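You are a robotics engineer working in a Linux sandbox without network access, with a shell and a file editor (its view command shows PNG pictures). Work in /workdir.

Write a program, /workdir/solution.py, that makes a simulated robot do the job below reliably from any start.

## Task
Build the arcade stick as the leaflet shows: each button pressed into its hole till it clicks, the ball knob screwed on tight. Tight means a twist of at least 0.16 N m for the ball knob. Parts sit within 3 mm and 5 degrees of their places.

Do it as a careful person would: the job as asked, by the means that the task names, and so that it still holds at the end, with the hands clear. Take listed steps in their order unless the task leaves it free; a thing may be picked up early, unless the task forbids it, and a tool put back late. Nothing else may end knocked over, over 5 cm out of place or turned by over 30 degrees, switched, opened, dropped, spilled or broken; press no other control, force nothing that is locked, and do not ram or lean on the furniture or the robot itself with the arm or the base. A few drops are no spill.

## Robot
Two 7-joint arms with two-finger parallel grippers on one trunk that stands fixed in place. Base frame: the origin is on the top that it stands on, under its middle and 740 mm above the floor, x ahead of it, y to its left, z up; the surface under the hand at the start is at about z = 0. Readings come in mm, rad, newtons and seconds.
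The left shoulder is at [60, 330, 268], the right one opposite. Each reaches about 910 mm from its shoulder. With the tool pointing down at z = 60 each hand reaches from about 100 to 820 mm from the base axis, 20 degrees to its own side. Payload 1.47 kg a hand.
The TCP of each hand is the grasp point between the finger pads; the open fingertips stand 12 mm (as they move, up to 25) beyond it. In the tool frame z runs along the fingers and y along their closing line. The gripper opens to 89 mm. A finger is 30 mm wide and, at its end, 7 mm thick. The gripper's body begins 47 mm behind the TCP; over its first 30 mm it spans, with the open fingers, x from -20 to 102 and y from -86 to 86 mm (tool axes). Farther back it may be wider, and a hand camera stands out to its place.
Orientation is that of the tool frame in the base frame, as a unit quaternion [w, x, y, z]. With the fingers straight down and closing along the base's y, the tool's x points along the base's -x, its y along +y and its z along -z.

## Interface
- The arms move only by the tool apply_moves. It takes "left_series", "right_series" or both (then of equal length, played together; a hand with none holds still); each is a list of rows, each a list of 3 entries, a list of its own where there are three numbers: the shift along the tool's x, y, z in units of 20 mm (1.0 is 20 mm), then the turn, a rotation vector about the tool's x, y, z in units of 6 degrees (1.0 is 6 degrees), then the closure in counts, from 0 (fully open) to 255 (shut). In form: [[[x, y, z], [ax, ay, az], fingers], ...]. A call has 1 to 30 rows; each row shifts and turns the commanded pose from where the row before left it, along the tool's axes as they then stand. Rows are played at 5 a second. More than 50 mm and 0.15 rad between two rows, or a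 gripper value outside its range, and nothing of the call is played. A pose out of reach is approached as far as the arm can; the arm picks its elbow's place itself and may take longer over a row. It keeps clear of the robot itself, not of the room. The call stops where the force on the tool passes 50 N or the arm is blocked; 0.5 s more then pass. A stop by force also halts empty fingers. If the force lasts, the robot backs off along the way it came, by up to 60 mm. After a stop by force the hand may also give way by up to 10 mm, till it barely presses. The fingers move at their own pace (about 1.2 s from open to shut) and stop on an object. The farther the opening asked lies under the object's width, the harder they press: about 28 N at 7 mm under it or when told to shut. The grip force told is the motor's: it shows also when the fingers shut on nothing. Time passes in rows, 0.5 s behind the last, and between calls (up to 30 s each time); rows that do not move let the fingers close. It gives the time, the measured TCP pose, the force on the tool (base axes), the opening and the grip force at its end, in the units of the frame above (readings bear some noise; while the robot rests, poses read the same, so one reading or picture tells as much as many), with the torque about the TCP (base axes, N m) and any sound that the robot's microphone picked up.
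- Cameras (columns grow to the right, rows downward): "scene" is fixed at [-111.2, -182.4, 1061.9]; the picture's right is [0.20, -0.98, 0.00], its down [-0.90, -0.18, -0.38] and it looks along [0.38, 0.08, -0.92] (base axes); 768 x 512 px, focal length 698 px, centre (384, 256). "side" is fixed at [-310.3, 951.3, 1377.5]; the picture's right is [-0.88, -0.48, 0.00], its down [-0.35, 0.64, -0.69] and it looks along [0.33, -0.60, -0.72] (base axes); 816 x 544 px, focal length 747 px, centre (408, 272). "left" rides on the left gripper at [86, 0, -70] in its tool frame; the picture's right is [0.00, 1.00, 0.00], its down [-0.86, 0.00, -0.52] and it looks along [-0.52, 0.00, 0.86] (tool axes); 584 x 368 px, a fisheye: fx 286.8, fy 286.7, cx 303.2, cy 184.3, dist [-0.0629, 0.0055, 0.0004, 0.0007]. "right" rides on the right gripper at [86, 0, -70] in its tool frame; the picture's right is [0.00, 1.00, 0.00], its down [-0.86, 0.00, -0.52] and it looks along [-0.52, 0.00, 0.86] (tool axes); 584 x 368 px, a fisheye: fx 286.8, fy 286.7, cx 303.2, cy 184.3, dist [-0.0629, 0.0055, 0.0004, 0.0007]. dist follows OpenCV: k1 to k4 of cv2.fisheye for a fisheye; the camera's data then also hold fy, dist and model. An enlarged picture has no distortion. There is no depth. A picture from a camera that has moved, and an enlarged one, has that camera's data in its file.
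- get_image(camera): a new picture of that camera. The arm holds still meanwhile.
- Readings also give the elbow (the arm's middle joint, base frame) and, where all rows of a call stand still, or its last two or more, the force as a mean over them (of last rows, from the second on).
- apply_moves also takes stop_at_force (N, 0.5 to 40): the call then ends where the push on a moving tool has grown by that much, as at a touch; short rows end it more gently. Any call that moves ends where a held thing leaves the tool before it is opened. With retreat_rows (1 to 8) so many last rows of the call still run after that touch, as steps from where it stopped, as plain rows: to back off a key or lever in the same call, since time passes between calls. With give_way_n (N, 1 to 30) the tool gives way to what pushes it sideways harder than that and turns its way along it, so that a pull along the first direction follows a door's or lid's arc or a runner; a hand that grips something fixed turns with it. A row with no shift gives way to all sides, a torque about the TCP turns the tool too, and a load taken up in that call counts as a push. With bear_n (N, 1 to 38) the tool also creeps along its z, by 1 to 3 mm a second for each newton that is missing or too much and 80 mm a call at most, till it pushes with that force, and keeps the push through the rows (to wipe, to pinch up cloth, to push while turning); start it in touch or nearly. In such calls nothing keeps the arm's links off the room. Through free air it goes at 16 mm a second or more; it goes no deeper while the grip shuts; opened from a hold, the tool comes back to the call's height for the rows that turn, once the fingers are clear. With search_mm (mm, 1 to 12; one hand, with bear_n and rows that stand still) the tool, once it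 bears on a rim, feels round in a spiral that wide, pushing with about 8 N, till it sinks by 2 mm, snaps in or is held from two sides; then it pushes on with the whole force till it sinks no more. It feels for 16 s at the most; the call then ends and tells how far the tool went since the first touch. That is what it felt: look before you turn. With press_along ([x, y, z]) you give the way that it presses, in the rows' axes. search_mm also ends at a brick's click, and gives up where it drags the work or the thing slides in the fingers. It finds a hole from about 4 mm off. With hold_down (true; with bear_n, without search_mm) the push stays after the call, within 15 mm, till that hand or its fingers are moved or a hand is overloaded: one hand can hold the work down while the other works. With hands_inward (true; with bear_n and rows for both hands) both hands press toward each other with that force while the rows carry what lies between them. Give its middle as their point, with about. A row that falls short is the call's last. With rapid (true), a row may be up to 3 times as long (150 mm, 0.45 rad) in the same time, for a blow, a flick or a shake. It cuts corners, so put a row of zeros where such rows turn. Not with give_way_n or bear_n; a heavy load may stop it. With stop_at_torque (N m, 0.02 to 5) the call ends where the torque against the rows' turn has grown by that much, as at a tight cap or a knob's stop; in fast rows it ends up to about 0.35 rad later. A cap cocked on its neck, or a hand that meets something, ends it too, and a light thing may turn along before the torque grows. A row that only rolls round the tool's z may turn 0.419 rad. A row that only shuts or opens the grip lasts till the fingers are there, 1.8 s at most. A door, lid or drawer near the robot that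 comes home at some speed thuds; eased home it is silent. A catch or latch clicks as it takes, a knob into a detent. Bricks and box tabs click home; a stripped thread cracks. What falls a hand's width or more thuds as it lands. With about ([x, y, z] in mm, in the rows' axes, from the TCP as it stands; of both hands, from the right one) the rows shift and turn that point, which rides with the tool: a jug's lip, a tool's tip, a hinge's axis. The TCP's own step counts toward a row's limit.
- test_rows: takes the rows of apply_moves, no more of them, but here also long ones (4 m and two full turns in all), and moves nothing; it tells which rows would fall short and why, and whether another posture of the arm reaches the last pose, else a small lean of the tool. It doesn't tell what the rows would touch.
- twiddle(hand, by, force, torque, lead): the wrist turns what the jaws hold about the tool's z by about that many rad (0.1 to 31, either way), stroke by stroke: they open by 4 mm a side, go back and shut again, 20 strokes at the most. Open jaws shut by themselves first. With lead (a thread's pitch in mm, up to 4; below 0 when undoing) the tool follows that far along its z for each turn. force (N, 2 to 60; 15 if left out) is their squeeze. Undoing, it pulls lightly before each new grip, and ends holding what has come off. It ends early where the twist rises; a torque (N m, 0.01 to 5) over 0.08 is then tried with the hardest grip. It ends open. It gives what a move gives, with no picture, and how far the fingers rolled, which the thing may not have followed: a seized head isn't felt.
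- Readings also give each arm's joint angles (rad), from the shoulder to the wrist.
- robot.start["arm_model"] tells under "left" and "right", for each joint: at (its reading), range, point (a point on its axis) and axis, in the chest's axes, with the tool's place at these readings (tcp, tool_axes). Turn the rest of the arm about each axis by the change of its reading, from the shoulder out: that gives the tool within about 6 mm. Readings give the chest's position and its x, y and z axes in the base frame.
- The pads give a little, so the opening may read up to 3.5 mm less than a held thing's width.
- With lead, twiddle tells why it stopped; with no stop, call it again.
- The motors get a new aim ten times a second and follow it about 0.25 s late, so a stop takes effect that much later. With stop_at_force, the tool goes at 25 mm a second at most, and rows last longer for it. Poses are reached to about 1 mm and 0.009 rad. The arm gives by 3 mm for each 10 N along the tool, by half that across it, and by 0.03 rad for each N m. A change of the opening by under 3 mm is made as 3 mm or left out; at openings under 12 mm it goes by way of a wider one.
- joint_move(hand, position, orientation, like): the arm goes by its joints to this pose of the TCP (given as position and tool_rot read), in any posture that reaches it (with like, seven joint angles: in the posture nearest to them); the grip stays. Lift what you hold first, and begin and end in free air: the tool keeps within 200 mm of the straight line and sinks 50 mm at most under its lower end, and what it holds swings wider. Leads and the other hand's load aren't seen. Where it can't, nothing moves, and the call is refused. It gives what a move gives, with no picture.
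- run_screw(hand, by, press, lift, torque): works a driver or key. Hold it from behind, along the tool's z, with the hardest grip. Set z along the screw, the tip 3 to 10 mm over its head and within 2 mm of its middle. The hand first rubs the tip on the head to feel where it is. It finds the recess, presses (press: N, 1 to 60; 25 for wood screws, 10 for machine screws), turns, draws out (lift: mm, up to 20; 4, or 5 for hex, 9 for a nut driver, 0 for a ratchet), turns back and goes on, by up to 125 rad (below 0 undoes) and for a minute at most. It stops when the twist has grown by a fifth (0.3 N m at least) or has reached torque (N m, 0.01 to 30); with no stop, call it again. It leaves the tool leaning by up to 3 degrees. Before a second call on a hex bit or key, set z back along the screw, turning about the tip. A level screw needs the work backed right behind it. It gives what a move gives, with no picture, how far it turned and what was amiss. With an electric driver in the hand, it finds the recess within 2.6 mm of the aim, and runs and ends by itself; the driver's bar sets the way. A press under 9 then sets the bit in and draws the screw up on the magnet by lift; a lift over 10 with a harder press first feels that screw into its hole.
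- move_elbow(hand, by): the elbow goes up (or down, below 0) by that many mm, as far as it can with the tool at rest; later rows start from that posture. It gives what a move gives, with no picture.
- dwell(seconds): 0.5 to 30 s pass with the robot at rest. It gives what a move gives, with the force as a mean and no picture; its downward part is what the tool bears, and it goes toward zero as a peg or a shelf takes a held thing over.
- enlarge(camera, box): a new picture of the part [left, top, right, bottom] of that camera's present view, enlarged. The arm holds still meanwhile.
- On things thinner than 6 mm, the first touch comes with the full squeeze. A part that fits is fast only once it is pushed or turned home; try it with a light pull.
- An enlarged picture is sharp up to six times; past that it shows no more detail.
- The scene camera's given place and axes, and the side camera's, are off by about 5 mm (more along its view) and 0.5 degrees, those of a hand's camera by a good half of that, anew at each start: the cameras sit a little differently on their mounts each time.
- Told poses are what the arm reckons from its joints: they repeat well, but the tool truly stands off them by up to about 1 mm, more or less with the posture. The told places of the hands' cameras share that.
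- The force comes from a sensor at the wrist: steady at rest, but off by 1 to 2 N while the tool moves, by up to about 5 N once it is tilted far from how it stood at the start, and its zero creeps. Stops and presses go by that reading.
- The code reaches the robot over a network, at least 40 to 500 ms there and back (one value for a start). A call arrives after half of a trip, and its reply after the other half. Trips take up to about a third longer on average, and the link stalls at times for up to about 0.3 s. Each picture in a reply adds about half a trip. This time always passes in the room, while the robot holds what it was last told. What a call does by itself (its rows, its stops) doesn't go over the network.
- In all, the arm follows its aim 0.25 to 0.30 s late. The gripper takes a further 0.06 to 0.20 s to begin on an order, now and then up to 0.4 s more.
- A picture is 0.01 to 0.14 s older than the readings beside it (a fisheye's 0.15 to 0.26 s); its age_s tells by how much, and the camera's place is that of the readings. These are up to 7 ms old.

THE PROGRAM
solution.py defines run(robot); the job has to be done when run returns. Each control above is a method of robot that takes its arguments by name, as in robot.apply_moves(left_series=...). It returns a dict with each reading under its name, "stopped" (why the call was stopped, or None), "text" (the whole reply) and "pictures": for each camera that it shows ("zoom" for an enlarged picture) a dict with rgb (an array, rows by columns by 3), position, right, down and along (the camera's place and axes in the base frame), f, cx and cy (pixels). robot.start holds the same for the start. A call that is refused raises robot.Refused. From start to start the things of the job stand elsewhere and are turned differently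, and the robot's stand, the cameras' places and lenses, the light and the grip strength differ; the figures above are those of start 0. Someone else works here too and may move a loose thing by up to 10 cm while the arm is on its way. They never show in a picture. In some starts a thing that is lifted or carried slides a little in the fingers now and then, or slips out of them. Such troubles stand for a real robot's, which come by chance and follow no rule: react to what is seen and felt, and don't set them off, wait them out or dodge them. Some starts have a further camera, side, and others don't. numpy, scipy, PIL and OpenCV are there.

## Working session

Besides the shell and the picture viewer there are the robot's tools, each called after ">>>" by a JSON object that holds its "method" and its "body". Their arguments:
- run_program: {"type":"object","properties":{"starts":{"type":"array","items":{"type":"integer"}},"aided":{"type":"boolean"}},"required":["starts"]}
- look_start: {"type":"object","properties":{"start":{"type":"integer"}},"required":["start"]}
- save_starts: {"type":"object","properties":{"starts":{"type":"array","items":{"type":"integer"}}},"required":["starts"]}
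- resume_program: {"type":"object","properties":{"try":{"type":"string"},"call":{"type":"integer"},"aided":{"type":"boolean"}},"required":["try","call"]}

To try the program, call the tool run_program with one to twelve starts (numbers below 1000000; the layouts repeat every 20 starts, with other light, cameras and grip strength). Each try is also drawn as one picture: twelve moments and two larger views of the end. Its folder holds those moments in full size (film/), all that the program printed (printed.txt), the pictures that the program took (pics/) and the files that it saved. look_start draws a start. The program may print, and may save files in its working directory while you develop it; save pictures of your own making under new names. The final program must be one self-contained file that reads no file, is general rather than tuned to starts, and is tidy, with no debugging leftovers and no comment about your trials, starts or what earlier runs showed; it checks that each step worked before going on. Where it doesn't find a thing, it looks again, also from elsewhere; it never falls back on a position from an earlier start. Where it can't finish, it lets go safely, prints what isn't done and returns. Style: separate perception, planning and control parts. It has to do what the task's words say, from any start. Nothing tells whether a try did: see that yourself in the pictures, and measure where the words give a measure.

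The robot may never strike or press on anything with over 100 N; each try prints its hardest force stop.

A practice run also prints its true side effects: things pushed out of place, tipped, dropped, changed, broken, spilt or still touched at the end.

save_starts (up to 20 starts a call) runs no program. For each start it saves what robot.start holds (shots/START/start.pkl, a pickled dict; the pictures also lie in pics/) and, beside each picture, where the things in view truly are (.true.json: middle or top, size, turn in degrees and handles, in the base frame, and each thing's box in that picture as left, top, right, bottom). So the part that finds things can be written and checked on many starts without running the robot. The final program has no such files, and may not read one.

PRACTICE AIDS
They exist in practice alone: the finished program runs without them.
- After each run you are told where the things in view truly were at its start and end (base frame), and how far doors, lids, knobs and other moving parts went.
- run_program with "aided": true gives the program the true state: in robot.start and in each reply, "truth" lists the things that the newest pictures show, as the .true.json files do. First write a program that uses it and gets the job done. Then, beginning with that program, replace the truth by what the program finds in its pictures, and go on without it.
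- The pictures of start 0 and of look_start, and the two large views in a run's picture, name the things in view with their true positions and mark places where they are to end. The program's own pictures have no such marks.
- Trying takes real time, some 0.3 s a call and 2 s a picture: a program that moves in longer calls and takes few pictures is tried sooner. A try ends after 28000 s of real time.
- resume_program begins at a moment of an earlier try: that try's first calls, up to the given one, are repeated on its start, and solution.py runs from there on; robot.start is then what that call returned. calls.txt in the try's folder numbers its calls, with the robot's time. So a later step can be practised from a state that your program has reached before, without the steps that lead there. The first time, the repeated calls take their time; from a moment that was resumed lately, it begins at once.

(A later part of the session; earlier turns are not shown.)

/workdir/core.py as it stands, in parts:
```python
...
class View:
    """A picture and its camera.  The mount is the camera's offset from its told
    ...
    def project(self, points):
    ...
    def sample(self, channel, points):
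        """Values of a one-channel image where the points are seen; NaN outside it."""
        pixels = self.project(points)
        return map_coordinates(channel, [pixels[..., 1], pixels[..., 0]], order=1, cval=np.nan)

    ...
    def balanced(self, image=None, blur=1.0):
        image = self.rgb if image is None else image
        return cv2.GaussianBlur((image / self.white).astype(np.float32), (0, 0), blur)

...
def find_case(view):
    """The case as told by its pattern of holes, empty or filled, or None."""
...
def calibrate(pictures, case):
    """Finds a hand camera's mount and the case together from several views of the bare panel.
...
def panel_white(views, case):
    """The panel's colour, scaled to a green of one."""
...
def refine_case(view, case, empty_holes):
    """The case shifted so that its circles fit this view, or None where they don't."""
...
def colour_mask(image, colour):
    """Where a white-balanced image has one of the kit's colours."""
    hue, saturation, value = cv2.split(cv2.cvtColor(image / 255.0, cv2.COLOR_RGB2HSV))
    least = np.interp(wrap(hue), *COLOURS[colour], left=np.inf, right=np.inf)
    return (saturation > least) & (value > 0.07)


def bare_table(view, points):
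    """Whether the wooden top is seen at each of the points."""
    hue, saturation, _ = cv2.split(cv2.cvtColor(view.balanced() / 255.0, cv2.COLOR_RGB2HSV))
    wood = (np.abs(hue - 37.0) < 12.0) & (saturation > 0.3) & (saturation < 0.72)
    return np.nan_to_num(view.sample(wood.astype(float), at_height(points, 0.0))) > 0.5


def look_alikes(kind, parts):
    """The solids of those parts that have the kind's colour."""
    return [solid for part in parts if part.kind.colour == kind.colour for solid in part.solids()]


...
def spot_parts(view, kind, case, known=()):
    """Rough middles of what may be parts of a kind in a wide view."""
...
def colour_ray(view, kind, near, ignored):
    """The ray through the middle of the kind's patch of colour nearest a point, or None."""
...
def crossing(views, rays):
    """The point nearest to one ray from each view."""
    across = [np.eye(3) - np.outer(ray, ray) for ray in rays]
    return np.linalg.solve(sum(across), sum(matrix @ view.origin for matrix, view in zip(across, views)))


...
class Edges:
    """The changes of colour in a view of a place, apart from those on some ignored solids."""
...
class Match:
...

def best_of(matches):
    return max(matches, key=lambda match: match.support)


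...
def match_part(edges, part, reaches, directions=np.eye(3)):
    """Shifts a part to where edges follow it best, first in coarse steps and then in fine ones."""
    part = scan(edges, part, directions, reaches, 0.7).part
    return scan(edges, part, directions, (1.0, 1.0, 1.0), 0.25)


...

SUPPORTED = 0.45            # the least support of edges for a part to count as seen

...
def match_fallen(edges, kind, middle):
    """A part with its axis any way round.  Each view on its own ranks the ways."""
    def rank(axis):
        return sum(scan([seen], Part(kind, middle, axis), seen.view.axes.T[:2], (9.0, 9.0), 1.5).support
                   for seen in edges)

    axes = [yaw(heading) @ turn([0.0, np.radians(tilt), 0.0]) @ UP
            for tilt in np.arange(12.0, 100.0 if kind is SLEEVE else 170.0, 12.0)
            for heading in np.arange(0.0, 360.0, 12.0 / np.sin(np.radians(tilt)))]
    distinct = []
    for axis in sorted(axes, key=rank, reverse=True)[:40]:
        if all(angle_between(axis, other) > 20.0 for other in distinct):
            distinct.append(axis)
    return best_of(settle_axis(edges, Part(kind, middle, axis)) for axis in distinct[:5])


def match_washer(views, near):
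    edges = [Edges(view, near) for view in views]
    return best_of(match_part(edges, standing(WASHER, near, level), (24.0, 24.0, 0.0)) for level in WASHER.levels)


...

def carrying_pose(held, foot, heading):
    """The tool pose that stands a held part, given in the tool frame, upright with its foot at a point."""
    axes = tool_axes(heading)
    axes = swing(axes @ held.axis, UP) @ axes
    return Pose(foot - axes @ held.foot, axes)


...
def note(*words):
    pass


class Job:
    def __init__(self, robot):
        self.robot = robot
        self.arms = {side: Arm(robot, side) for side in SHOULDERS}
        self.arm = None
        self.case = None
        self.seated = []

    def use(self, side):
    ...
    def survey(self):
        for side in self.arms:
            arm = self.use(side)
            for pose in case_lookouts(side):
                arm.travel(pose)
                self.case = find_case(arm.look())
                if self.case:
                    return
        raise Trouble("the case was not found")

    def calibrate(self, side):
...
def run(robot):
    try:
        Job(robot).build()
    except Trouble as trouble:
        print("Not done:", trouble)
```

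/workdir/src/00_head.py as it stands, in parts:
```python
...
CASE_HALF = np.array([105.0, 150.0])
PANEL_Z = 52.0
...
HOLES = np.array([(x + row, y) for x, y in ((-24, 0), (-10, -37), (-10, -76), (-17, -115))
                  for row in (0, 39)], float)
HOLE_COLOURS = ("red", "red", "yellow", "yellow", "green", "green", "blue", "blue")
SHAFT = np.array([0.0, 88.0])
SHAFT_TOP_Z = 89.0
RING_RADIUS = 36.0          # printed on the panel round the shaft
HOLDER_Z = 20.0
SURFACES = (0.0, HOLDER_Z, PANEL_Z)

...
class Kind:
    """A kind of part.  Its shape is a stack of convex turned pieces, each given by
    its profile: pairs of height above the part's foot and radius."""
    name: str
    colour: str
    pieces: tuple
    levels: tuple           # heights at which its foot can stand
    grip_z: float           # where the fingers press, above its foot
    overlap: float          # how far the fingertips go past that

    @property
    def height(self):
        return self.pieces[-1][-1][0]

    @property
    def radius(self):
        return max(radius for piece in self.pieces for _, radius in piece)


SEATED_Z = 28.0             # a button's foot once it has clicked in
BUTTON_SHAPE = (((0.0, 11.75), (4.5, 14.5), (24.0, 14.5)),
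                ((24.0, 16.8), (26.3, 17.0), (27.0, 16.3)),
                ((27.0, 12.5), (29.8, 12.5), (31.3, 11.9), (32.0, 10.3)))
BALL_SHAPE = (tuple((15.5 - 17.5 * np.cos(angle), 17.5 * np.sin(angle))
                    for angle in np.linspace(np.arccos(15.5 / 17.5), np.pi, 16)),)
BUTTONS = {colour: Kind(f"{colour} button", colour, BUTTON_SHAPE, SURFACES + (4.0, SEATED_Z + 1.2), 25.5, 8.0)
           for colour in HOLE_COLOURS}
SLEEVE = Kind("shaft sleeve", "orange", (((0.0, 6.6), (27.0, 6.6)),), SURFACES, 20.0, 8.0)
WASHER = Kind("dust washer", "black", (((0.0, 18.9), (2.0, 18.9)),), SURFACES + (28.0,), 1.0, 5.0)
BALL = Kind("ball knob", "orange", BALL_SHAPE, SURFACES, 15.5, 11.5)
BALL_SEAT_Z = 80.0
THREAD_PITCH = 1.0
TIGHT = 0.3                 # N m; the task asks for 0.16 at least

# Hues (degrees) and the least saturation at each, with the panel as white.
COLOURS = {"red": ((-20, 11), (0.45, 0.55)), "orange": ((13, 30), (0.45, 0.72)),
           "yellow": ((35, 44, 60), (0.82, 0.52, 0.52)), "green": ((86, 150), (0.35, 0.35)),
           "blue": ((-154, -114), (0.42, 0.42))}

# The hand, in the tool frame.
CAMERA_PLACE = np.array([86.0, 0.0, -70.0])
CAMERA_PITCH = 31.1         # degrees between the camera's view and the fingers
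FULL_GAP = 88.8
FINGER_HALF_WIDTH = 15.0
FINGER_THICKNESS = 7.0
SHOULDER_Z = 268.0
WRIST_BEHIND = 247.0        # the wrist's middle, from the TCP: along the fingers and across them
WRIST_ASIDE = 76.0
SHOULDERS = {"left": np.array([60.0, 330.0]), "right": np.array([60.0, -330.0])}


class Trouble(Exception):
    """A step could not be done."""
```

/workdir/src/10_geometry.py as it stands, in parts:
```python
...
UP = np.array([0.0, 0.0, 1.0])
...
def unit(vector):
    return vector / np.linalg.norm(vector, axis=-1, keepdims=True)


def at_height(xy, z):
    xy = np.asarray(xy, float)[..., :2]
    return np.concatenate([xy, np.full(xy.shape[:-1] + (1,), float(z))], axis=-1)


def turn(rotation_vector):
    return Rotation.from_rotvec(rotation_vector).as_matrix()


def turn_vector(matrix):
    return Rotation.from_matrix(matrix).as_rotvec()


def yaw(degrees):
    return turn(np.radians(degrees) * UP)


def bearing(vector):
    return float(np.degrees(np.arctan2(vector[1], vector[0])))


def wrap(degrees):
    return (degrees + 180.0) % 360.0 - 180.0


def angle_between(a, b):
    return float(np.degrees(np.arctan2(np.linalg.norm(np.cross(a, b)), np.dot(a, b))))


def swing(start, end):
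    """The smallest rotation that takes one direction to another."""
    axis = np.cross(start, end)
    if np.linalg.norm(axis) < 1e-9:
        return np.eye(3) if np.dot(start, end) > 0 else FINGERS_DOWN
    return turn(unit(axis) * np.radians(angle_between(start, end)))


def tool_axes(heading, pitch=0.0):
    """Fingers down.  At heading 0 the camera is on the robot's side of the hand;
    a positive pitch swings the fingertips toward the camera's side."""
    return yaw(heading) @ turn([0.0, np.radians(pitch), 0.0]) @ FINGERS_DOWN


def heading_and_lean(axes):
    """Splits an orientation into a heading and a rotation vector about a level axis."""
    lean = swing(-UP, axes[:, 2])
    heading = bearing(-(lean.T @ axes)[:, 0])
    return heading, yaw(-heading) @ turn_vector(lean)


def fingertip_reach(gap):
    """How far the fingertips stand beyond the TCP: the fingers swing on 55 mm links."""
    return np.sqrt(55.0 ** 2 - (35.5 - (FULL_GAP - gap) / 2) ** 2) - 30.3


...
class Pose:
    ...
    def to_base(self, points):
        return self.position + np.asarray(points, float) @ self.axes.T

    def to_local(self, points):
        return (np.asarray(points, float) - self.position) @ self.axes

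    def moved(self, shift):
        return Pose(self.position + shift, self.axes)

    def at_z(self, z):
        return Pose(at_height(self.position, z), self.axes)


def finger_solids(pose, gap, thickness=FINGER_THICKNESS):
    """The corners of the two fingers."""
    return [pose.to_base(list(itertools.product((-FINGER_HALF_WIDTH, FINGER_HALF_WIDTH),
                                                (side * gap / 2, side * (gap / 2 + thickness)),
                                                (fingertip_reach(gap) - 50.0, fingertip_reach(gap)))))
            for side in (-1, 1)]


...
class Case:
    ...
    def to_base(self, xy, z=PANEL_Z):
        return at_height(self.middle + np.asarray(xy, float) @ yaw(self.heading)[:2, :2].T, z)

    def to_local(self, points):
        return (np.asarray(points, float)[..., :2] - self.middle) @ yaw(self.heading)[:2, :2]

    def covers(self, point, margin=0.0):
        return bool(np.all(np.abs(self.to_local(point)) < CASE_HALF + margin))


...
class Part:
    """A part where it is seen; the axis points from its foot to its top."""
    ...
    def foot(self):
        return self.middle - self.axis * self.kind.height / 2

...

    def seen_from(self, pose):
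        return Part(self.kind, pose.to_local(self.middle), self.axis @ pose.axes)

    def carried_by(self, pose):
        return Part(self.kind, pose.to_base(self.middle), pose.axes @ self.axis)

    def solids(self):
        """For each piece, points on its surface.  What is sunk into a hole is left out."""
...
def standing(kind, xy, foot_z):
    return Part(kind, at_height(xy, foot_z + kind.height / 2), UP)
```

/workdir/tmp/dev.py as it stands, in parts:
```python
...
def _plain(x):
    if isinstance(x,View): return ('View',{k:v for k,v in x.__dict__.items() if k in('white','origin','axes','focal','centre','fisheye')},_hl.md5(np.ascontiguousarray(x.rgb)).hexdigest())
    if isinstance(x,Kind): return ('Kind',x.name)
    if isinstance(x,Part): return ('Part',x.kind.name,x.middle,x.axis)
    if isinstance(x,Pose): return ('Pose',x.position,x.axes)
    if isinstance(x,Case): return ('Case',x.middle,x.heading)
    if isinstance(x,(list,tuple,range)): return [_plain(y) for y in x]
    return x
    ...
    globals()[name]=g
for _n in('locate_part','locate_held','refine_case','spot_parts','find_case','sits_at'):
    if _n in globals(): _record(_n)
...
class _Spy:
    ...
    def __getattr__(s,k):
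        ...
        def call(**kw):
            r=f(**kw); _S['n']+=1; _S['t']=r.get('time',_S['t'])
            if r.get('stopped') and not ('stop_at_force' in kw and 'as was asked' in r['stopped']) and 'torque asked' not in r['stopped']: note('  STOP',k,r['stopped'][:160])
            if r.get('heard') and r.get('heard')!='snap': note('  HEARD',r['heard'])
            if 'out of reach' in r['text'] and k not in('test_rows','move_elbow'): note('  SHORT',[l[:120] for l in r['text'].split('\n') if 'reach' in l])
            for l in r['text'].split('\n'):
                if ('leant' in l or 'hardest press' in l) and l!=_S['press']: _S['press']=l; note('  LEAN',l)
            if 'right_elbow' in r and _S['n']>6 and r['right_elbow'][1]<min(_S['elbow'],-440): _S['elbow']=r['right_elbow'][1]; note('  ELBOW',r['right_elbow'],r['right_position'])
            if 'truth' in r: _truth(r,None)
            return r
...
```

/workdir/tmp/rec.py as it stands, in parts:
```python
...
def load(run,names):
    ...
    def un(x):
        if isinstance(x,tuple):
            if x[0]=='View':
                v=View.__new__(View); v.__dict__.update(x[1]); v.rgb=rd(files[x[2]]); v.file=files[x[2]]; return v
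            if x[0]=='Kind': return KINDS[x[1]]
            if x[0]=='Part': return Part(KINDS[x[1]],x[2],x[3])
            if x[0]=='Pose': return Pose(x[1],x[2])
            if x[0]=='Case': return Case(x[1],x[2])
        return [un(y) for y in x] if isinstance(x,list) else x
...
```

```bash
cd /workdir && python3 - <<'P'
f='src/00_head.py'; s=open(f).read()
s=s.replace("""BALL_SHAPE = (tuple((15.5 - 17.5 * np.cos(angle), 17.5 * np.sin(angle))
                    for angle in np.linspace(np.arccos(15.5 / 17.5), np.pi, 16)),)
""","""SLEEVE_SHAPE = (((0.0, 6.0), (0.5, 6.5), (26.5, 6.5), (27.0, 6.0)),)
BALL_SHAPE = (tuple((15.5 - 17.35 * np.cos(angle), 17.35 * np.sin(angle))
                    for angle in np.linspace(np.arccos(15.5 / 17.35), np.pi, 16)),)
""").replace('(((0.0, 6.6), (27.0, 6.6)),), SURFACES','SLEEVE_SHAPE, SURFACES')
s=s.replace("BALL_SEAT_Z = 80.0\n","")
s=s.replace("""0.16 at least
""",'''0.16 at least


@dataclass(frozen=True)
class Step:
    """A step of the leaflet.  Heights are those of the part's foot."""
    kind: Kind
    place: tuple            # in the case's frame
    rim_z: float            # where it meets its hole or the shaft
    entered_z: float        # under this it has found its way
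    home_z: float


STEPS = [Step(BUTTONS[colour], tuple(hole), PANEL_Z, 50.3, SEATED_Z) for colour, hole in zip(HOLE_COLOURS, HOLES)]
STEPS += [Step(SLEEVE, SHAFT, SHAFT_TOP_Z, 87.0, PANEL_Z), Step(WASHER, SHAFT, SHAFT_TOP_Z, 77.5, PANEL_Z),
          Step(BALL, SHAFT, SHAFT_TOP_Z, 88.3, 80.0)]
''')
s=s.replace("SHAFT = np.array([0.0, 88.0])","SHAFT = (0.0, 88.0)")
s=s.replace("HOLDER_Z = 20.0\n","SPARE_SPOT = (62.0, 112.0)  # bare panel, where a part can be put down\nHOLDER_Z = 20.0\n")
s=s.replace("""SHOULDER_Z = 268.0
WRIST_BEHIND = 247.0        # the wrist's middle, from the TCP: along the fingers and across them
WRIST_ASIDE = 76.0
SHOULDERS = {"left": np.array([60.0, 330.0]), "right": np.array([60.0, -330.0])}
""","""HAND_BEHIND = 47.0          # where the gripper's body begins
CAMERA_REACH = 102.0
""")
open(f,'w').write(s)

f='src/10_geometry.py'; s=open(f).read()
a=s.index("def heading_and_lean"); b=s.index("def fingertip_reach")
s=s[:a]+'''def heading_of(axes):
    return bearing(-(swing(axes[:, 2], -UP) @ axes)[:, 0])


'''+s[b:]
s=s.replace('''    def seen_from(self, pose):''','''    @property
    def grip_point(self):
        return self.foot + self.kind.grip_z * self.axis

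    def seen_from(self, pose):''')
open(f,'w').write(s)

f='src/28_locate.py'; s=open(f).read()
a=s.index("def match_washer")
s=s[:a].replace("distinct[:5]","distinct[:8]").replace("[:40]","[:60]")+'''def match_resting(edges, kind, near, ways, reach):
    """A part that rests in one of some ways, each a level and an axis."""
    def match_at(level, axis):
        start = Part(kind, at_height(near, level + kind.height / 2), axis)
        match = match_part(edges, start, (reach, reach, 0.0))
        return Match(Part(kind, at_height(match.part.middle, start.middle[2]), axis), match.support)

    return best_of(match_at(*way) for way in ways)


def match_washer(views, near):
    match = match_resting([Edges(view, near) for view in views], WASHER, near,
                          [(level, UP) for level in WASHER.levels], 24.0)
    face = match.part.middle + 0.6 * (match.part.solids()[0] - match.part.middle)
    image = views[-1].balanced()
    coloured = np.any([colour_mask(image, colour) for colour in BUTTONS], axis=0).astype(float)
    return match if np.nan_to_num(views[-1].sample(coloured, face)).mean() < 0.4 else NO_MATCH


def match_coloured(views, kind, near, known):
    rays = [colour_ray(view, kind, near, look_alikes(kind, known)) for view in views]
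    if any(ray is None for ray in rays) or np.linalg.norm(crossing(views, rays) - near) > 60.0:
        return NO_MATCH
    middle = crossing(views, rays)
    edges = [Edges(view, middle) for view in views]
    ways = [(level, UP) for level in kind.levels] + [(level, -UP) for level in SURFACES if is_button(kind)]
    match = match_resting(edges, kind, middle, ways, 13.0)
    if match.support < (0.5 if is_button(kind) else 0.62) and kind is not BALL:
        fallen = match_fallen(edges, kind, middle)
        if fallen.support > match.support + 0.03:
            return fallen
    return match


def locate_part(views, kind, near, known):
    """A part's place and axis from close views from different sides, or None."""
    match = match_washer(views, near) if kind is WASHER else match_coloured(views, kind, near, known)
    note("match", kind.name, match.support, match.part)
    return match.part if match.support > SUPPORTED else None


def locate_on_place(views, step, case, known):
    """A step's part where it stands in its hole or on the shaft, at any depth, or None."""
    home = standing(step.kind, case.to_base(step.place), step.home_z)
    edges = [Edges(view, home.middle, [solid for part in known if step.kind is WASHER for solid in part.solids()])
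             for view in views]
    half = (step.rim_z - step.home_z) / 2
    match = match_part(edges, home, (1.4, 1.4, half + 0.7), offset=half * UP)
    note("on place", step.kind.name, match.support, match.part.foot - home.foot)
    return match.part if match.support > SUPPORTED else None


def locate_held(view, expected, tool, gap):
    """A part between the fingers, which may have slid along their pads, or None."""
    edges = [Edges(view, expected.middle, finger_solids(tool, gap))]
    unmoved = match_part(edges, expected, (0.0, 0.0, 0.0), tool.axes.T)
    slid = match_part(edges, expected, (12.0, 0.7, 10.0), tool.axes.T)
    note("in hand", unmoved.support, slid.support, tool.axes.T @ (slid.part.middle - expected.middle))
    if max(slid.support, unmoved.support) < SUPPORTED:
        return None
    return slid.part if slid.support > unmoved.support + 0.08 else expected
'''
s=s.replace("SUPPORTED = 0.45 ","SUPPORTED = 0.42 ")
s=s.replace("""    match = match_part(edges, home, (1.4, 1.4, half + 0.7), offset=half * UP)
""","""    match = best_of(match_part(edges, standing(step.kind, home.middle, z), (1.4, 1.4, 2.8))
                    for z in np.arange(step.home_z + 1.0, step.rim_z, 5.0))
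""").replace("    half = (step.rim_z - step.home_z) / 2\n","")
open(f,'w').write(s)
f='src/25_edges.py'; s=open(f).read()
s=s.replace("""def best_of(matches):""","""NO_MATCH = Match(None, 0.0)


def best_of(matches):""")
open(f,'w').write(s)
f='src/10_geometry.py'; s=open(f).read()
s+='''

def is_button(kind):
    return kind.pieces is BUTTON_SHAPE
'''
open(f,'w').write(s)
P
rm src/32_posture.py
cat > src/30_plan.py <<'E'
# =============================================================================
# Planning
# =============================================================================

INWARD = {"left": 90.0, "right": -90.0}     # the heading with the camera toward the other arm
OUTWARD = {"left": 1.0, "right": -1.0}      # the sign of y on each arm's side
TRAVEL_Z = 145.0                            # of the TCP
CARRY_Z = 99.0                              # of a carried part's lowest point
CLEAR_AHEAD = 140.0                         # how far beyond the case's middle the table is kept for the kit
STEEPEST = 75.0                             # the most pitch with which the hand puts a part down


class ArmModel:
    """An arm's joints, for choosing postures with the elbow up over the line from the
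    shoulder to the hand.  Left to itself the elbow may swing out sideways, into the room."""

    def __init__(self, start, side):
        model = start["arm_model"][side]
        chest = Pose(np.asarray(start["chest position"], float), np.transpose(start["chest axes"]))
        self.at = np.array(model["at"])
        self.limits = np.array(model["range"]) + [0.04, -0.04]
        self.points = chest.to_base(model["point"])
        self.axes = unit(np.array(model["axis"]) @ chest.axes.T)
        self.tool = Pose(chest.to_base(model["tcp"]), chest.axes @ np.transpose(model["tool_axes"]))

    def pose(self, joints):
        position, axes = self.tool.position, self.tool.axes
        turns = turn(self.axes * (joints - self.at)[:, None])
        for point, rotation in zip(self.points[::-1], turns[::-1]):
            position, axes = point + rotation @ (position - point), rotation @ axes
        return Pose(position, axes)

    def posture(self, pose):
        """The joint angles for a pose with the upper arm unrolled, or None."""
        def errors(free):
            reached = self.pose(np.insert(free, 2, 0.0))
            return np.append((reached.position - pose.position) / 300.0, turn_vector(reached.axes @ pose.axes.T))

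        guess = np.array([np.radians(bearing(pose.position - self.points[0])), -0.2, 2.3, 0.0, 1.0, 0.0])
        to_turn = wrap(heading_of(pose.axes) - heading_of(self.pose(np.insert(guess, 2, 0.0)).axes))
        guess[5] = np.radians(to_turn) * np.sign(self.axes[6] @ -self.tool.axes[:, 2])
        fit = least_squares(errors, guess, method="lm")
        joints = np.insert(fit.x, 2, 0.0)
        joints[6] = np.radians(wrap(np.degrees(joints[6])))
        inside = np.all((joints > self.limits[:, 0]) & (joints < self.limits[:, 1]))
        return joints if inside and fit.cost < 1e-6 else None

    def raised_to_reach(self, pose):
        """The pose, raised if it is so near the shoulder that the arm can't fold for it."""
        raised = (pose.moved(rise * UP) for rise in np.arange(0.0, 200.0, 10.0))
        return next((pose for pose in raised if self.posture(pose) is not None), None)

    def sag(self, start, end):
        """How far the TCP sinks under its lower end on the way between two postures."""
        heights = [self.pose(joints).position[2] for joints in np.linspace(start, end, 9)]
        return min(heights[0], heights[-1]) - min(heights)


# ---- poses to look from

def looking_at(target, distance, heading):
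    """The tool pose that has the hand camera straight above a point."""
    axes = tool_axes(heading, CAMERA_PITCH)
    return Pose(target + distance * UP - axes @ CAMERA_PLACE, axes)


def parking_pose(side):
    return Pose(np.array([310.0, 410.0 * OUTWARD[side], 260.0]), tool_axes(INWARD[side]))


def case_lookouts(side):
    return [looking_at(np.array([x, y * OUTWARD[side], 0.0]), 420.0, INWARD[side])
            for x, y in ((290.0, 30.0), (290.0, 200.0), (400.0, 100.0))]


def calibration_poses(side, case):
    """Views of the holes that differ in roll, place, height and pitch."""
    middle = case.to_base(HOLES.mean(axis=0))
    inward = INWARD[side]
    rolls = [Pose(middle + 135.0 * UP, tool_axes(inward * share)) for share in (0.0, 1.0, 2.0)]
    aside = yaw(inward) @ [20.0, 70.0, 0.0]
    shifts = [Pose(middle + 100.0 * UP + aside * [sign, 1.0, 0.0], tool_axes(inward)) for sign in (1, -1)]
    return rolls + shifts + [looking_at(middle, 230.0, inward)]


def part_lookouts(side, case):
    """Wide views of one side, the likeliest first."""
    places = ((0.0, 290.0, 320.0), (0.0, 110.0, 340.0), (0.0, 400.0, 340.0), (-60.0, 180.0, 400.0))
    return [looking_at(case.to_base([x, y * OUTWARD[side]], 0.0), distance, INWARD[side])
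            for x, y, distance in places]


def close_looks(side, place, case):
    """Two poses that show a place from different sides; the second is right over it."""
    over = Pose(at_height(place, max(TRAVEL_Z, place[2] + 85.0)), tool_axes(INWARD[side]))
    return [over.moved([-85.0 if case.to_local(place)[0] > 25.0 else 85.0, 0.0, 0.0]), over]


def within_reach(side, place, case):
    """Whether a place is in the part of the table where an arm fetches parts."""
    x, y = case.to_local(place)
    return -230.0 < x < CLEAR_AHEAD + 20.0 and y * OUTWARD[side] > -CASE_HALF[1]


# ---- grasps

@dataclass
class Surroundings:
    """What stands round a part that is to be picked up."""
    case: Case
    others: list
    view: View              # from above

    def floor(self, points):
        """The highest surface under some points."""
        if any(self.case.covers(point, 2.0) for point in points):
            return PANEL_Z
        return 0.0 if bare_table(self.view, points).all() else HOLDER_Z

    def finger_room(self, pose, gap):
        """The least distance of the open fingers from other parts, the shaft and the case's sides."""
        corners = finger_corners(pose, gap, 10.0)
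        lowest = corners[:, 2].min()
        room = [np.linalg.norm(corners[:, :2] - other.middle[:2], axis=1).min() - other.kind.radius
                for other in self.others if other.middle[2] + other.kind.height / 2 > lowest - 4.0]
        if lowest < PANEL_Z:
            sides = np.abs(self.case.to_local(finger_corners(pose, gap, 15.0))) - CASE_HALF
            room.append(sides.max(axis=1).min())
        elif lowest < SHAFT_TOP_Z:
            room.append(np.linalg.norm(self.case.to_local(corners) - SHAFT, axis=1).min() - 5.0)
        return min(room, default=np.inf)

    def clears_hand(self, pose, gap):
        """Whether the camera and the knuckles stay above all that may stand under them."""
        camera = [(x, y, -HAND_BEHIND) for x in (50.0, 75.0, CAMERA_REACH) for y in (-22.0, 0.0, 22.0)]
        knuckles = [(x, side * (gap / 2 + y), -HAND_BEHIND) for x in (-20.0, 20.0) for side in (-1, 1)
                    for y in (0.0, 21.0, 42.0)]
        points = pose.to_base(camera + knuckles)
        places = self.case.to_local(points)
        needed = np.where(np.all(np.abs(places) < CASE_HALF + 5.0, axis=1), PANEL_Z + 12.0, 56.0)
        needed[np.linalg.norm(places - SHAFT, axis=1) < 22.0] = SHAFT_TOP_Z + 4.0
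        needed[places[:, 0] > CLEAR_AHEAD + 10.0] = TRAVEL_Z
        return bool(np.all(points[:, 2] > needed))


@dataclass
class Grasp:
    part: Part
    pose: Pose
    floor: float
    cost: float


def finger_corners(pose, gap, thickness=FINGER_THICKNESS):
    """Points round the ends of both fingers."""
    return pose.to_base([(x, side * (gap / 2 + y), fingertip_reach(gap)) for side in (-1, 1)
                         for x in np.linspace(-FINGER_HALF_WIDTH, FINGER_HALF_WIDTH, 7)
                         for y in (0.0, thickness)])


def opening_for(kind):
    return max(2 * kind.radius + 13.0, 32.0)


def is_upright(part):
    return part.tilt < 20.0


def approaches(side, part):
    """The part, the hand's heading and pitch, and a cost, for each way to come at it.
    A fallen part is best taken with the camera toward its top, to be stood up by pitching the hand."""
    if 20.0 < part.tilt < 160.0:
        ends = [part] + ([Part(part.kind, part.middle, -part.axis)] if part.kind is SLEEVE else [])
        return [(end, bearing(end.axis) + change, pitch, cost + abs(pitch - best) / 5.0)
                for end in ends for change, best, cost in ((180.0, -10.0, 0.0), (0.0, 0.0, 10.0))
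                for pitch in (-20.0, -10.0, 0.0, 10.0, 20.0)]
    best = 0.0 if is_upright(part) else -12.0
    return [(part, INWARD[side] + change, pitch, abs(change) / 30.0 + abs(pitch - best))
            for change in range(-120, 121, 15) for pitch in (0.0, -4.0, -8.0, -12.0, -16.0, -22.0)]


def grasp_options(side, part, around):
    """Ways to grip a part as deeply as the floor under the fingers allows, the best first."""
    kind, options = part.kind, []
    width, opening = 2 * kind.radius, opening_for(kind)
    for end, heading, pitch, cost in approaches(side, part):
        axes = tool_axes(heading, pitch)
        pose = Pose(end.grip_point - axes[:, 2] * (fingertip_reach(width) - kind.overlap), axes)
        floor = around.floor(finger_corners(pose, opening))
        pose = pose.moved(UP * max(0.0, floor + 1.5 - finger_corners(pose, width)[:, 2].min()))
        overlap = fingertip_reach(width) - pose.to_local(end.grip_point)[2]
        room = around.finger_room(pose, opening)
        if overlap > -1.0 and room > -3.0 and around.clears_hand(pose, opening):
            options.append(Grasp(end, pose, floor, cost + 3.0 * max(0.0, 5.0 - room) + 0.5 * (kind.overlap - overlap)))
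    return sorted(options, key=lambda grasp: grasp.cost)


# ---- placing

def gripped(part, tool):
    """A part in the tool's frame, once the fingers have centred it."""
    held = part.seen_from(tool)
    axis = unit(held.axis * [1.0, 0.0, 1.0])
    return Part(part.kind, held.grip_point * [1.0, 0.0, 1.0] + axis * (part.kind.height / 2 - part.kind.grip_z), axis)


def carrying_pose(held, foot, heading):
    """The tool pose that stands a held part, given in the tool frame, upright with its foot at a point."""
    axes = tool_axes(heading)
    axes = swing(axes @ held.axis, UP) @ axes
    return Pose(foot - axes @ held.foot, axes)


def lowest_point(held, tool, gap):
    """The height of the lowest point of a held part and the fingers."""
    return min(held.carried_by(tool.moved(200.0 * UP)).lowest - 200.0, finger_corners(tool, gap)[:, 2].min())


def putting_down_axes(side, held):
    """Orientations in which a held part can be let go and stays put, the most useful first:
    standing, or else lying with its top where the left hand can take it to stand it up."""
    options = []
    for heading, pitch in itertools.product((90.0, -90.0), np.arange(-20.0, STEEPEST + 1.0, 2.5)):
        if pitch > 20.0 and (side, heading) != ("left", INWARD["left"]):
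            continue
        axes = tool_axes(heading, pitch)
        axis = axes @ held.axis
        tilt = angle_between(axis, UP)
        for rest, leeway, cost in ((0.0, 18.0, 0.0), (85.0, 22.0, 100.0 if axis[1] < 0 else 200.0), (180.0, 18.0, 300.0)):
            if abs(tilt - rest) < leeway:
                options.append((cost + abs(tilt - rest) + (heading != INWARD[side]), axes))
    return [axes for _, axes in sorted(options, key=lambda option: option[0])]
E
cat > src/40_arm.py <<'E'
# =============================================================================
# Control
# =============================================================================

class Arm:
    """One arm with its gripper and camera.  It keeps track of the commanded pose,
    since every row is a step from it."""

    GAPS = (0.0, 7.9, 18.7, 36.7, 54.0, 72.0, FULL_GAP)
    COUNTS = (252, 230, 200, 150, 100, 50, 0)
    SHUT = 255
    GIVE = np.array([0.15, 0.15, 0.3])      # mm per newton, tool axes

    def __init__(self, robot, side):
        self.robot = robot
        self.side = side
        self.model = ArmModel(robot.start, side)
        self.reply = robot.start
        self.lens = {key: value for key, value in robot.start["pictures"][side].items() if key != "rgb"}
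        self.picture_size = np.array(robot.start["pictures"][side]["rgb"].shape[1::-1])
        self.mount = np.zeros(6)
        self.white = np.ones(3)
        self.aim = self.pose
        self.clicks = 0
        self.set_gap(self.gap)

    # ---- readings

    def reading(self, name):
        return np.asarray(self.reply[f"{self.side}_{name}"], float)

    @property
    def pose(self):
        return Pose(self.reading("position"),
                    Rotation.from_quat(np.roll(self.reading("tool_rot"), -1)).as_matrix())

    @property
    def gap(self):
        return float(self.reading("finger_gap"))

    @property
    def force(self):
        return self.reading("mean force" if f"{self.side}_mean force" in self.reply else "force")

    def holds(self, kind):
        return self.counts == self.SHUT and -7.0 < self.gap - 2 * kind.radius < 3.0

    # ---- calls

    def _take(self, reply):
        """Takes in a reply.  Returns whether the call ran to its end."""
        self.reply = reply
        self.clicks += "snap" in (reply.get("heard") or "")
        return not reply["stopped"] and "out of reach" not in reply["text"]

    def _row(self, shift=np.zeros(3)):
        return [(shift / 20.0).tolist(), [0.0, 0.0, 0.0], int(self.counts)]

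    def _rows(self, by, step):
        count = max(1, int(np.ceil(np.linalg.norm(by) / step)))
        return [self._row(self.aim.axes.T @ by / count)] * count

    def _play(self, rows, **options):
        return self._take(self.robot.apply_moves(**{f"{self.side}_series": rows}, **options))

    def _adopt_pose(self, share=1.0):
        """Brings the commanded pose into line with the readings, wholly or in part."""
        pose = self.pose
        told = pose.position - pose.axes @ (self.GIVE * (pose.axes.T @ self.force))
        self.aim = Pose(self.aim.position + share * (told - self.aim.position),
                        turn(share * turn_vector(pose.axes @ self.aim.axes.T)) @ self.aim.axes)

    # ---- motion

    def shift(self, by, step=30.0, **options):
        """Moves in a straight line.  Returns whether it got to the end."""
        rows = self._rows(by, step) + [self._row()] * 2
        for first in range(0, len(rows), 30):
            if not self._play(rows[first:first + 30], **options):
                self._adopt_pose()
                return False
        self.aim = self.aim.moved(by)
        if np.linalg.norm(self.force) < 2.5:
            self._adopt_pose(0.4)
        return True

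    def go_to(self, position, step=30.0):
        if not self.shift(position - self.aim.position, step):
            raise Trouble("the arm was stopped on its way")

    def rise_to(self, z):
        """Goes straight up, slowly at first."""
        for height, step in ((min(z, self.aim.position[2] + 24.0), 12.0), (z, 30.0)):
            if height > self.aim.position[2] + 2.0:
                self.go_to(at_height(self.aim.position, height), step)

    def travel(self, goal, height=TRAVEL_Z):
        """Goes over the work to a pose, or to above it where that is lower than the way
        or too near the shoulder."""
        goal = self.model.raised_to_reach(goal.at_z(max(height, goal.position[2])))
        if goal is None:
            raise Trouble("a place is out of reach")
        self.rise_to(height)
        sag = self.model.sag(self.reading("joint angles"), self.model.posture(goal))
        if sag > 4.0 and min(self.aim.position[2], goal.position[2]) - sag < height:
            self.rise_to(height + sag)
            self._swing(self.model.raised_to_reach(goal.at_z(max(height + sag, goal.position[2]))) or goal)
        self._swing(goal)

    def _swing(self, goal):
        try:
            reply = self.robot.joint_move(hand=self.side, position=goal.position.tolist(),
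                                          orientation=np.roll(Rotation.from_matrix(goal.axes).as_quat(), 1).tolist(),
                                          like=self.model.posture(goal).tolist())
        except self.robot.Refused as refusal:
            raise Trouble("the arm has no way to a place") from refusal
        if not self._take(reply):
            self._adopt_pose()
            raise Trouble("the arm was stopped on its way")
        self.aim = goal

    def can_shift(self, by):
        return "fall short" not in self.robot.test_rows(**{f"{self.side}_series": self._rows(by, 40.0)})["text"]

    def line_up(self, point, goal):
        """Corrects the arm's play till a point of the tool frame stands over a goal."""
        for _ in range(4):
            error = goal - self.pose.to_base(point)
            if np.linalg.norm(error[:2]) < 0.25 or not self.shift(error):
                break

    def lower(self, by, touch, step=3.0):
        """Goes down till it meets something.  Returns whether the way was free."""
        return by <= 0.0 or self.shift(-by * UP, step, stop_at_force=touch)

    def feel(self, push, width):
        """Bears down and feels round for a way in."""
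        self._play([self._row()] * 3, bear_n=push, search_mm=width)
        self._adopt_pose()

    def twist(self, by):
        """Screws on what the fingers hold and lets go.  Returns whether it is tight."""
        self._take(self.robot.twiddle(hand=self.side, by=by, force=20.0, torque=TIGHT, lead=THREAD_PITCH))
        self._adopt_pose()
        self.set_gap(self.gap)
        return "torque asked" in (self.reply["stopped"] or "")

    def set_gap(self, gap):
        """Sets the opening that goes with the next rows."""
        self.counts = int(round(np.interp(gap, self.GAPS, self.COUNTS))) if gap > 0 else self.SHUT

    def fingers(self, gap):
        before = self.counts
        self.set_gap(gap)
        if self.counts != before and not self._play([self._row()]):
            self._adopt_pose()

    # ---- camera

    def look(self):
        return View(self.robot.get_image(camera=self.side)["pictures"][self.side], self.mount, self.white)

    def zoom(self, middle, radius):
        """An enlarged picture of a ball of space."""
        axes = self.pose.axes @ turn([0.0, -np.radians(CAMERA_PITCH), 0.0])
        camera = View({**self.lens, "position": self.pose.to_base(CAMERA_PLACE),
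                       "right": axes[:, 1], "down": -axes[:, 0], "along": axes[:, 2]}, self.mount)
        half = camera.focal[0] * np.arcsin(min(0.8, radius / np.linalg.norm(middle - camera.origin)))
        half = float(np.clip(half, 24.0, self.picture_size[1] / 2 - 1))
        centre = np.clip(camera.project(middle), half, self.picture_size - half)
        box = [int(value) for value in (*(centre - half), *(centre + half))]
        return View(self.robot.enlarge(camera=self.side, box=box)["pictures"]["zoom"], self.mount, self.white)
E
cat > src/50_job.py <<'E'
# =============================================================================
# The job
# =============================================================================

class Job:
    """Works through the leaflet with one arm at a time; the other waits at its side."""

    def __init__(self, robot):
        self.arms = {side: Arm(robot, side) for side in INWARD}
        self.arm = None
        self.case = None
        self.done = []
        self.held = None        # the part between the fingers, in the tool frame
        self.gone = {side: set() for side in INWARD}    # kinds of which a side seems to have no more

    def use(self, side):
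        for arm in self.arms.values():
            if arm.side != side and self.arm in (arm, None):
                arm.travel(parking_pose(arm.side))
        self.arm = self.arms[side]
        self.arm.fingers(FULL_GAP)
        return self.arm

    def fitted_parts(self):
        return [standing(step.kind, self.case.to_base(step.place), step.home_z) for step in self.done]

    # ---- looking

    def look_for_case(self):
        for pose in case_lookouts(self.arm.side):
            self.arm.travel(pose)
            case = find_case(self.arm.look())
            if case:
                return case
        return None

    def survey(self):
        """Finds the case and calibrates both hand cameras on its panel."""
        for side in self.arms:
            self.use(side)
            self.case = self.case or self.look_for_case()
            if self.case:
                break
        else:
            raise Trouble("the case was not found")
        for side in sorted(self.arms, key=lambda side: side != self.arm.side):
            self.calibrate_camera(side)

    def calibrate_camera(self, side):
        arm = self.use(side)
        for _ in range(3):
            pictures = []
            for pose in calibration_poses(side, self.case):
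                arm.travel(pose)
                pictures.append(arm.zoom(self.case.to_base(HOLES.mean(axis=0)), 80.0).picture)
            mount, case, error = calibrate(pictures, self.case)
            note("calib", side, mount.tolist(), case, error)
            if error < 0.2:
                arm.mount, self.case = mount, case
                arm.white = panel_white([View(picture, mount) for picture in pictures], case)
                return
            self.case = self.look_for_case() or self.case
        raise Trouble("the panel was not seen clearly")

    def case_is_in_place(self, place):
        """Looks at the panel round a place and takes over any small shift of the case."""
        view = self.arm.zoom(self.case.to_base(place), 48.0)
        case = refine_case(view, self.case, range(len(self.done), len(HOLES)))
        note("refined", case and case.to_base(place) - self.case.to_base(place))
        self.case = case or self.case
        return case is not None

    def follow_case(self):
        """Looks whether the case has been moved."""
        case = self.look_for_case()
        if case and np.abs(case.to_base(HOLES) - self.case.to_base(HOLES)).max() > 3.0:
            note("CASE MOVED", case)
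            self.case = case

    def close_views(self, place):
        views = []
        for pose in close_looks(self.arm.side, place, self.case):
            self.arm.travel(pose)
            views.append(self.arm.zoom(place, 45.0))
        return views

    def find(self, kind):
        """A loose part of a kind and what stands round it."""
        for side in sorted(self.arms, key=lambda side: (kind in self.gone[side], side != self.arm.side)):
            self.use(side)
            for pose in part_lookouts(side, self.case):
                found = self.find_from(pose, kind)
                if found:
                    return found
        raise Trouble(f"no loose {kind.name} was found")

    def find_from(self, lookout, kind):
        self.arm.travel(lookout)
        view, fitted = self.arm.look(), self.fitted_parts()
        spots = [Part(other, place, UP) for other in {*BUTTONS.values(), SLEEVE, BALL, kind}
                 for place in spot_parts(view, other, self.case, fitted)]
        for spot in spots:
            if spot.kind is kind and within_reach(self.arm.side, spot.middle, self.case):
                views = self.close_views(spot.middle)
                part = locate_part(views, kind, spot.middle, fitted)
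                if part and all(np.linalg.norm(part.middle - other.middle) > 8.0 for other in fitted):
                    others = [other for other in spots if np.linalg.norm((other.middle - part.middle)[:2]) > 15.0]
                    return part, Surroundings(self.case, others + fitted, views[-1])
        return None

    def find_on_place(self, step):
        """The step's part, if it is in its hole or on the shaft, and what stands round it."""
        self.arm.fingers(FULL_GAP)
        views = self.close_views(self.case.to_base(step.place, step.home_z + step.kind.height / 2))
        part = locate_on_place(views, step, self.case, self.fitted_parts())
        return part and (part, Surroundings(self.case, [], views[-1]))

    # ---- handling

    def pick(self, part, around):
        arm = self.arm
        options = (grasp for grasp in grasp_options(arm.side, part, around)
                   if arm.model.posture(grasp.pose) is not None)
        for grasp in itertools.islice(options, 6):
            arm.travel(grasp.pose)
            if arm.can_shift(grasp.pose.position - arm.aim.position):
                return self.close_on(grasp)
        raise Trouble(f"the fingers have no room round the {part.kind.name}")

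    def close_on(self, grasp):
        arm, kind = self.arm, grasp.part.kind
        note("grasp", grasp.pose.position, heading_of(grasp.pose.axes), angle_between(grasp.pose.axes[:, 2], -UP), grasp.floor, grasp.cost)
        above, tip = grasp.pose.moved(35.0 * UP), np.array([0.0, 0.0, 20.0])
        arm.set_gap(opening_for(kind))
        arm.go_to(above.position)
        arm.line_up(tip, above.to_base(tip))
        if not arm.lower(arm.pose.position[2] - grasp.pose.position[2], touch=4.0, step=5.0):
            raise Trouble(f"the fingers met something on the way down to the {kind.name}")
        if grasp.part.grip_point[2] < grasp.floor + 4.0:
            self.touch_floor(2 * kind.radius)
        arm.fingers(0.0)
        note("gripped", arm.gap, arm.pose.position - grasp.pose.position, arm.force)
        if not arm.holds(kind):
            raise Trouble(f"the fingers missed the {kind.name}")
        self.held = gripped(grasp.part, arm.pose)

    def touch_floor(self, width):
        """Sets the fingertips so that they just clear the floor when they close on a flat part."""
        self.arm.lower(8.0, touch=3.0, step=0.6)
        self.arm.shift((fingertip_reach(width) - fingertip_reach(self.arm.gap) + 0.1) * UP
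                       + self.arm.pose.position - self.arm.aim.position)

    def check_grip(self):
        if not self.arm.holds(self.held.kind):
            raise Trouble(f"the {self.held.kind.name} slipped out")

    def held_foot_z(self):
        return self.arm.pose.to_base(self.held.foot)[2]

    def carry(self, pose):
        """Takes the held part over the work to above a pose."""
        hanging = max(tool.position[2] - lowest_point(self.held, tool, self.arm.gap) for tool in (pose, self.arm.pose))
        self.arm.travel(pose, CARRY_Z + hanging)
        self.check_grip()

    def release(self):
        self.arm.fingers(2 * self.held.kind.radius + 10.0)
        self.held = None
        self.arm.rise_to(TRAVEL_Z)

    def put_down(self):
        """Puts the held part on the bare panel, as near to upright as the hand can turn it."""
        arm, spot = self.arm, self.case.to_base(SPARE_SPOT)
        for axes in putting_down_axes(arm.side, self.held):
            pose = Pose(spot - axes @ self.held.middle, axes)
            pose = pose.moved((PANEL_Z - lowest_point(self.held, pose, arm.gap)) * UP)
            if arm.model.posture(pose) is not None:
                break
        else:
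            raise Trouble(f"the {self.held.kind.name} can't be put down")
        note("put down", pose.position, heading_of(pose.axes), angle_between(pose.axes[:, 2], -UP), self.held.carried_by(pose).tilt)
        self.carry(pose)
        arm.go_to(pose.position + 14.0 * UP)
        arm.lower(15.0, touch=2.5, step=1.5)
        note("  touched at", arm.pose.position - pose.position)
        self.release()

    def fetch(self, kind):
        """Takes a loose part upright into the fingers, standing it up first if it has fallen."""
        for _ in range(5):
            part, around = self.find(kind)
            self.pick(part, around)
            if is_upright(part):
                return
            self.put_down()
            self.use("left")
        raise Trouble(f"the {kind.name} did not stand up")

    def let_go(self):
        """Frees the hand after a trouble."""
        try:
            if self.held and self.arm.holds(self.held.kind):
                self.put_down()
        except Trouble:
            if self.arm.holds(self.held.kind):
                self.arm.lower(self.arm.pose.position[2] - 20.0, touch=3.0)
        if self.arm.counts == Arm.SHUT:
            self.arm.fingers(self.arm.gap + 10.0)
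        self.held = None
        self.arm.rise_to(TRAVEL_Z)

    # ---- fitting

    def aim_at(self, step):
        """Brings the held part over its place, and sees how it lies in the fingers and where the place is."""
        arm = self.arm
        for _ in range(2):
            self.carry(carrying_pose(self.held, self.case.to_base(step.place, CARRY_Z), INWARD[arm.side]))
            if self.case_is_in_place(step.place):
                break
            self.follow_case()
        else:
            raise Trouble(f"the place for the {step.kind.name} was not seen")
        expected = self.held.carried_by(arm.pose)
        seen = locate_held(arm.zoom(expected.middle, 36.0), expected, arm.pose, arm.gap)
        if seen is None:
            raise Trouble(f"the {step.kind.name} has turned in the fingers")
        self.held = gripped(seen, arm.pose)

    def enter(self, step):
        """Starts the held part into its hole or onto the shaft."""
        arm = self.arm
        for attempt in range(4):
            self.aim_at(step)
            above = self.case.to_base(step.place, step.rim_z + 7.0)
            arm.go_to(arm.aim.position + above - arm.pose.to_base(self.held.foot), step=15.0)
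            arm.line_up(self.held.foot, above)
            arm.lower(self.held_foot_z() - step.entered_z + 4.0, touch=3.0)
            self.check_grip()
            note("lowered", arm.pose.to_base(self.held.foot) - self.case.to_base(step.place, 0.0), arm.force)
            if attempt > 0 and self.held_foot_z() > step.entered_z + 0.5:
                arm.feel(6.0, 3.0)
                self.check_grip()
                note("FELT", self.held_foot_z(), arm.reply["stopped"])
            if self.held_foot_z() < step.entered_z:
                return
        raise Trouble(f"the {step.kind.name} did not find its way")

    def slide_down(self, step):
        """Lowers the entered part as far as the fingers can go with it, and lets it go."""
        arm = self.arm
        floor = SEATED_Z + step.kind.height if is_button(step.kind) else PANEL_Z
        travel = min(self.held_foot_z() - step.home_z, finger_corners(arm.pose, arm.gap)[:, 2].min() - floor) - 1.5
        free = arm.lower(travel, touch=12.0 if is_button(step.kind) else 8.0, step=2.0)
        note("slid", free, self.held_foot_z(), arm.force)
        if not free and step.kind is SLEEVE and arm.holds(SLEEVE) and self.held_foot_z() > step.home_z + 8.0:
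            arm.feel(6.0, 2.0)
            note("FELT", self.held_foot_z(), arm.reply["stopped"])
        self.release()

    def press_home(self, step, button):
        """Presses a button that sits in its hole with the shut fingers till it clicks."""
        arm, clicks = self.arm, self.arm.clicks
        tip = np.array([0.0, 0.0, fingertip_reach(0.0)])
        above = self.case.to_base(step.place, button.foot[2] + step.kind.height + 6.0)
        arm.fingers(0.0)
        arm.go_to(arm.aim.position + above - arm.pose.to_base(tip))
        arm.line_up(tip, above)
        arm.lower(9.0, touch=3.0, step=1.5)
        rest = arm.force[2]
        for depth in (7.0,) + (3.0,) * 12:
            pressed = arm.shift(-depth * UP, step=1.5)
            standing_out = arm.pose.to_base(tip)[2] - step.home_z - step.kind.height
            if arm.clicks > clicks or not pressed or arm.force[2] - rest > 34.0 or standing_out < -4.0:
                break
        note("pressed", arm.clicks - clicks, arm.force, standing_out)
        arm.rise_to(TRAVEL_Z)
        if not -3.0 < standing_out < (2.5 if arm.clicks > clicks else 1.0):
            raise Trouble(f"the {step.kind.name} did not click in")

    def screw_on(self):
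        """Turns the held ball till it is tight, and tries that once more."""
        self.held = None
        tight = any(self.arm.twist(20.0) for _ in range(5)) and self.arm.twist(1.0)
        note("twisted", tight, self.arm.reply["stopped"])
        self.arm.rise_to(self.arm.aim.position[2] + 50.0)
        if not tight:
            raise Trouble("the ball knob did not come tight")

    def fit(self, step, may_be_there):
        """One go at a step.  After a trouble the part may have fallen into its place."""
        there = may_be_there and self.find_on_place(step)
        if not there:
            self.fetch(step.kind)
            self.enter(step)
        elif step.kind is BALL or not (is_button(step.kind) or is_home(there[0], step)):
            self.pick(*there)
        if self.held:
            self.screw_on() if step.kind is BALL else self.slide_down(step)
            there = self.find_on_place(step)
        if there and is_button(step.kind):
            self.press_home(step, there[0])
        elif not there or not is_home(there[0], step):
            raise Trouble(f"the {step.kind.name} is not in its place")

    def do_step(self, step):
        for attempt in range(ATTEMPTS):
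            try:
                if attempt:
                    self.let_go()
                    self.follow_case()
                self.fit(step, attempt > 0)
            except Trouble as trouble:
                note("TROUBLE", str(trouble))
                if attempt == ATTEMPTS - 1:
                    raise
            else:
                self.done.append(step)
                self.gone[self.arm.side].add(step.kind)
                note("DONE", step.kind.name)
                return

    def build(self):
        self.survey()
        for step in STEPS:
            self.do_step(step)

    def withdraw(self):
        if self.arm:
            self.let_go()
            self.arm.travel(parking_pose(self.arm.side))


def run(robot):
    job = Job(robot)
    for stage in (job.build, job.withdraw):
        try:
            stage()
        except (Trouble, robot.Refused) as trouble:
            print("Stopped:", trouble)
    left = [step.kind.name for step in STEPS[len(job.done):]]
    print("Not done: " + ", ".join(left) if left else "The arcade stick is built.")
E
python3 - <<'P'
f='/workdir/src/50_job.py'; s=open(f).read()
s=s.replace("class Job:","ATTEMPTS = 6\n\n\nclass Job:")
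open(f,'w').write(s)
f='/workdir/src/30_plan.py'; s=open(f).read()
s=s.replace("def carrying_pose","""def is_home(part, step):
    return part.foot[2] < step.home_z + 2.5


def carrying_pose""")
open(f,'w').write(s)
P
cat > build.sh <<'E'
#!/bin/bash
# with extra files: dev build (keeps note() lines); without: final build (note() lines stripped)
cd /workdir; python3 - "$@" <<'P'
import glob,sys,re
parts=[open(f).read().strip('\n') for f in sorted(glob.glob('src/*.py'))]
text='\n\n\n'.join(parts)+'\n'
open('core.py','w').write(text+'\ndef note(*a): pass\n')
if sys.argv[1:]: text+='\n\n'+'\n\n\n'.join(open(f).read().strip('\n') for f in sys.argv[1:])+'\n'
else: text=re.sub(r'(?m)^ *note\(.*\n','',text)
open('solution.py','w').write(text)
P
python3 -m py_compile solution.py
E
sed -i "s/'find_case','sits_at'/'find_case','locate_on_place'/" tmp/dev.py
python3 - <<'P'
f='/workdir/tmp/dev.py'; s=open(f).read()
s=s.replace("    if isinstance(x,Part): return ('Part'","    if isinstance(x,Step): return ('Step',STEPS.index(x))\n    if isinstance(x,Part): return ('Part'")
s=s.replace("            r=f(**kw); _S['n']+=1;","            try: r=f(**kw)\n            except s.Refused as e: note('  REFUSED',k,str(e)[:200]); raise\n            _S['n']+=1;")
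open(f,'w').write(s)
f='/workdir/tmp/rec.py'; s=open(f).read()
s=s.replace("            if x[0]=='Pose'","            if x[0]=='Step': return STEPS[x[1]]\n            if x[0]=='Pose'")
open(f,'w').write(s)
P
./build.sh tmp/dev.py; python3 -m pyflakes core.py 2>/dev/null | head; cat > tmp/v6.py <<'E'
from rec import *
np.set_printoptions(precision=2,suppress=True,linewidth=150)
s=pickle.load(open('shots/10/start.pkl','rb'))
for side in('left','right'):
  m=ArmModel(s,side)
  for cy in(-90,10,110):
    case=Case(np.array([282.,cy]),0.)
    P=[parking_pose(side),*calibration_poses(side,case),*case_lookouts(side),*part_lookouts(side,case),*close_looks(side,case.to_base([-67,280*OUTWARD[side]],26),case),*close_looks(side,case.to_base([-67,380*OUTWARD[side]],26),case)]
    P+=[Pose(case.to_base(SPARE_SPOT,z),tool_axes(90,p)) for z,p in ((80,75),(145,75),(90,0))]
    R=[m.raised_to_reach(p) for p in P]
    print(side,cy,[None if r is None else int(r.position[2]-p.position[2]) for p,r in zip(P,R)], round(max(m.sag(m.posture(a),m.posture(b)) for a,b in itertools.combinations([r for r in R if r],2)),1))
print(looking_at(np.array([290,30,0.]),420,90).position)
E
python3 tmp/v6.py
```

```text
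left -90 [0, 0, 0, 0, 90, None, 10, 0, 0, 0, 0, 0, 0, 0, 0, 0, 0, 0, 0, 0, 90] 29.7
left 10 [0, 50, 50, 50, 0, 70, 0, 0, 0, 0, 0, 0, 0, 0, 0, 0, 0, 0, 0, 0, 0] 40.4
left 110 [0, 90, 90, 90, 0, 0, 0, 0, 0, 0, 0, 0, 0, 0, 0, 0, 0, 0, 0, 0, 0] 44.7
right -90 [0, 0, 0, 0, 0, 0, 0, 0, 0, 0, 0, 0, 0, 0, 0, 0, 0, 0, 0, 0, 0] 22.3
right 10 [0, 0, 0, 0, 0, 0, 0, 0, 0, 0, 0, 0, 0, 0, 0, 0, 0, 0, None, None, 0] 4.0
right 110 [0, 0, 0, 0, 0, 0, 0, 0, 0, 0, 0, 0, 0, 0, 0, 0, 0, 0, None, None, 0] 7.1
[290.    67.48 315.64]
```

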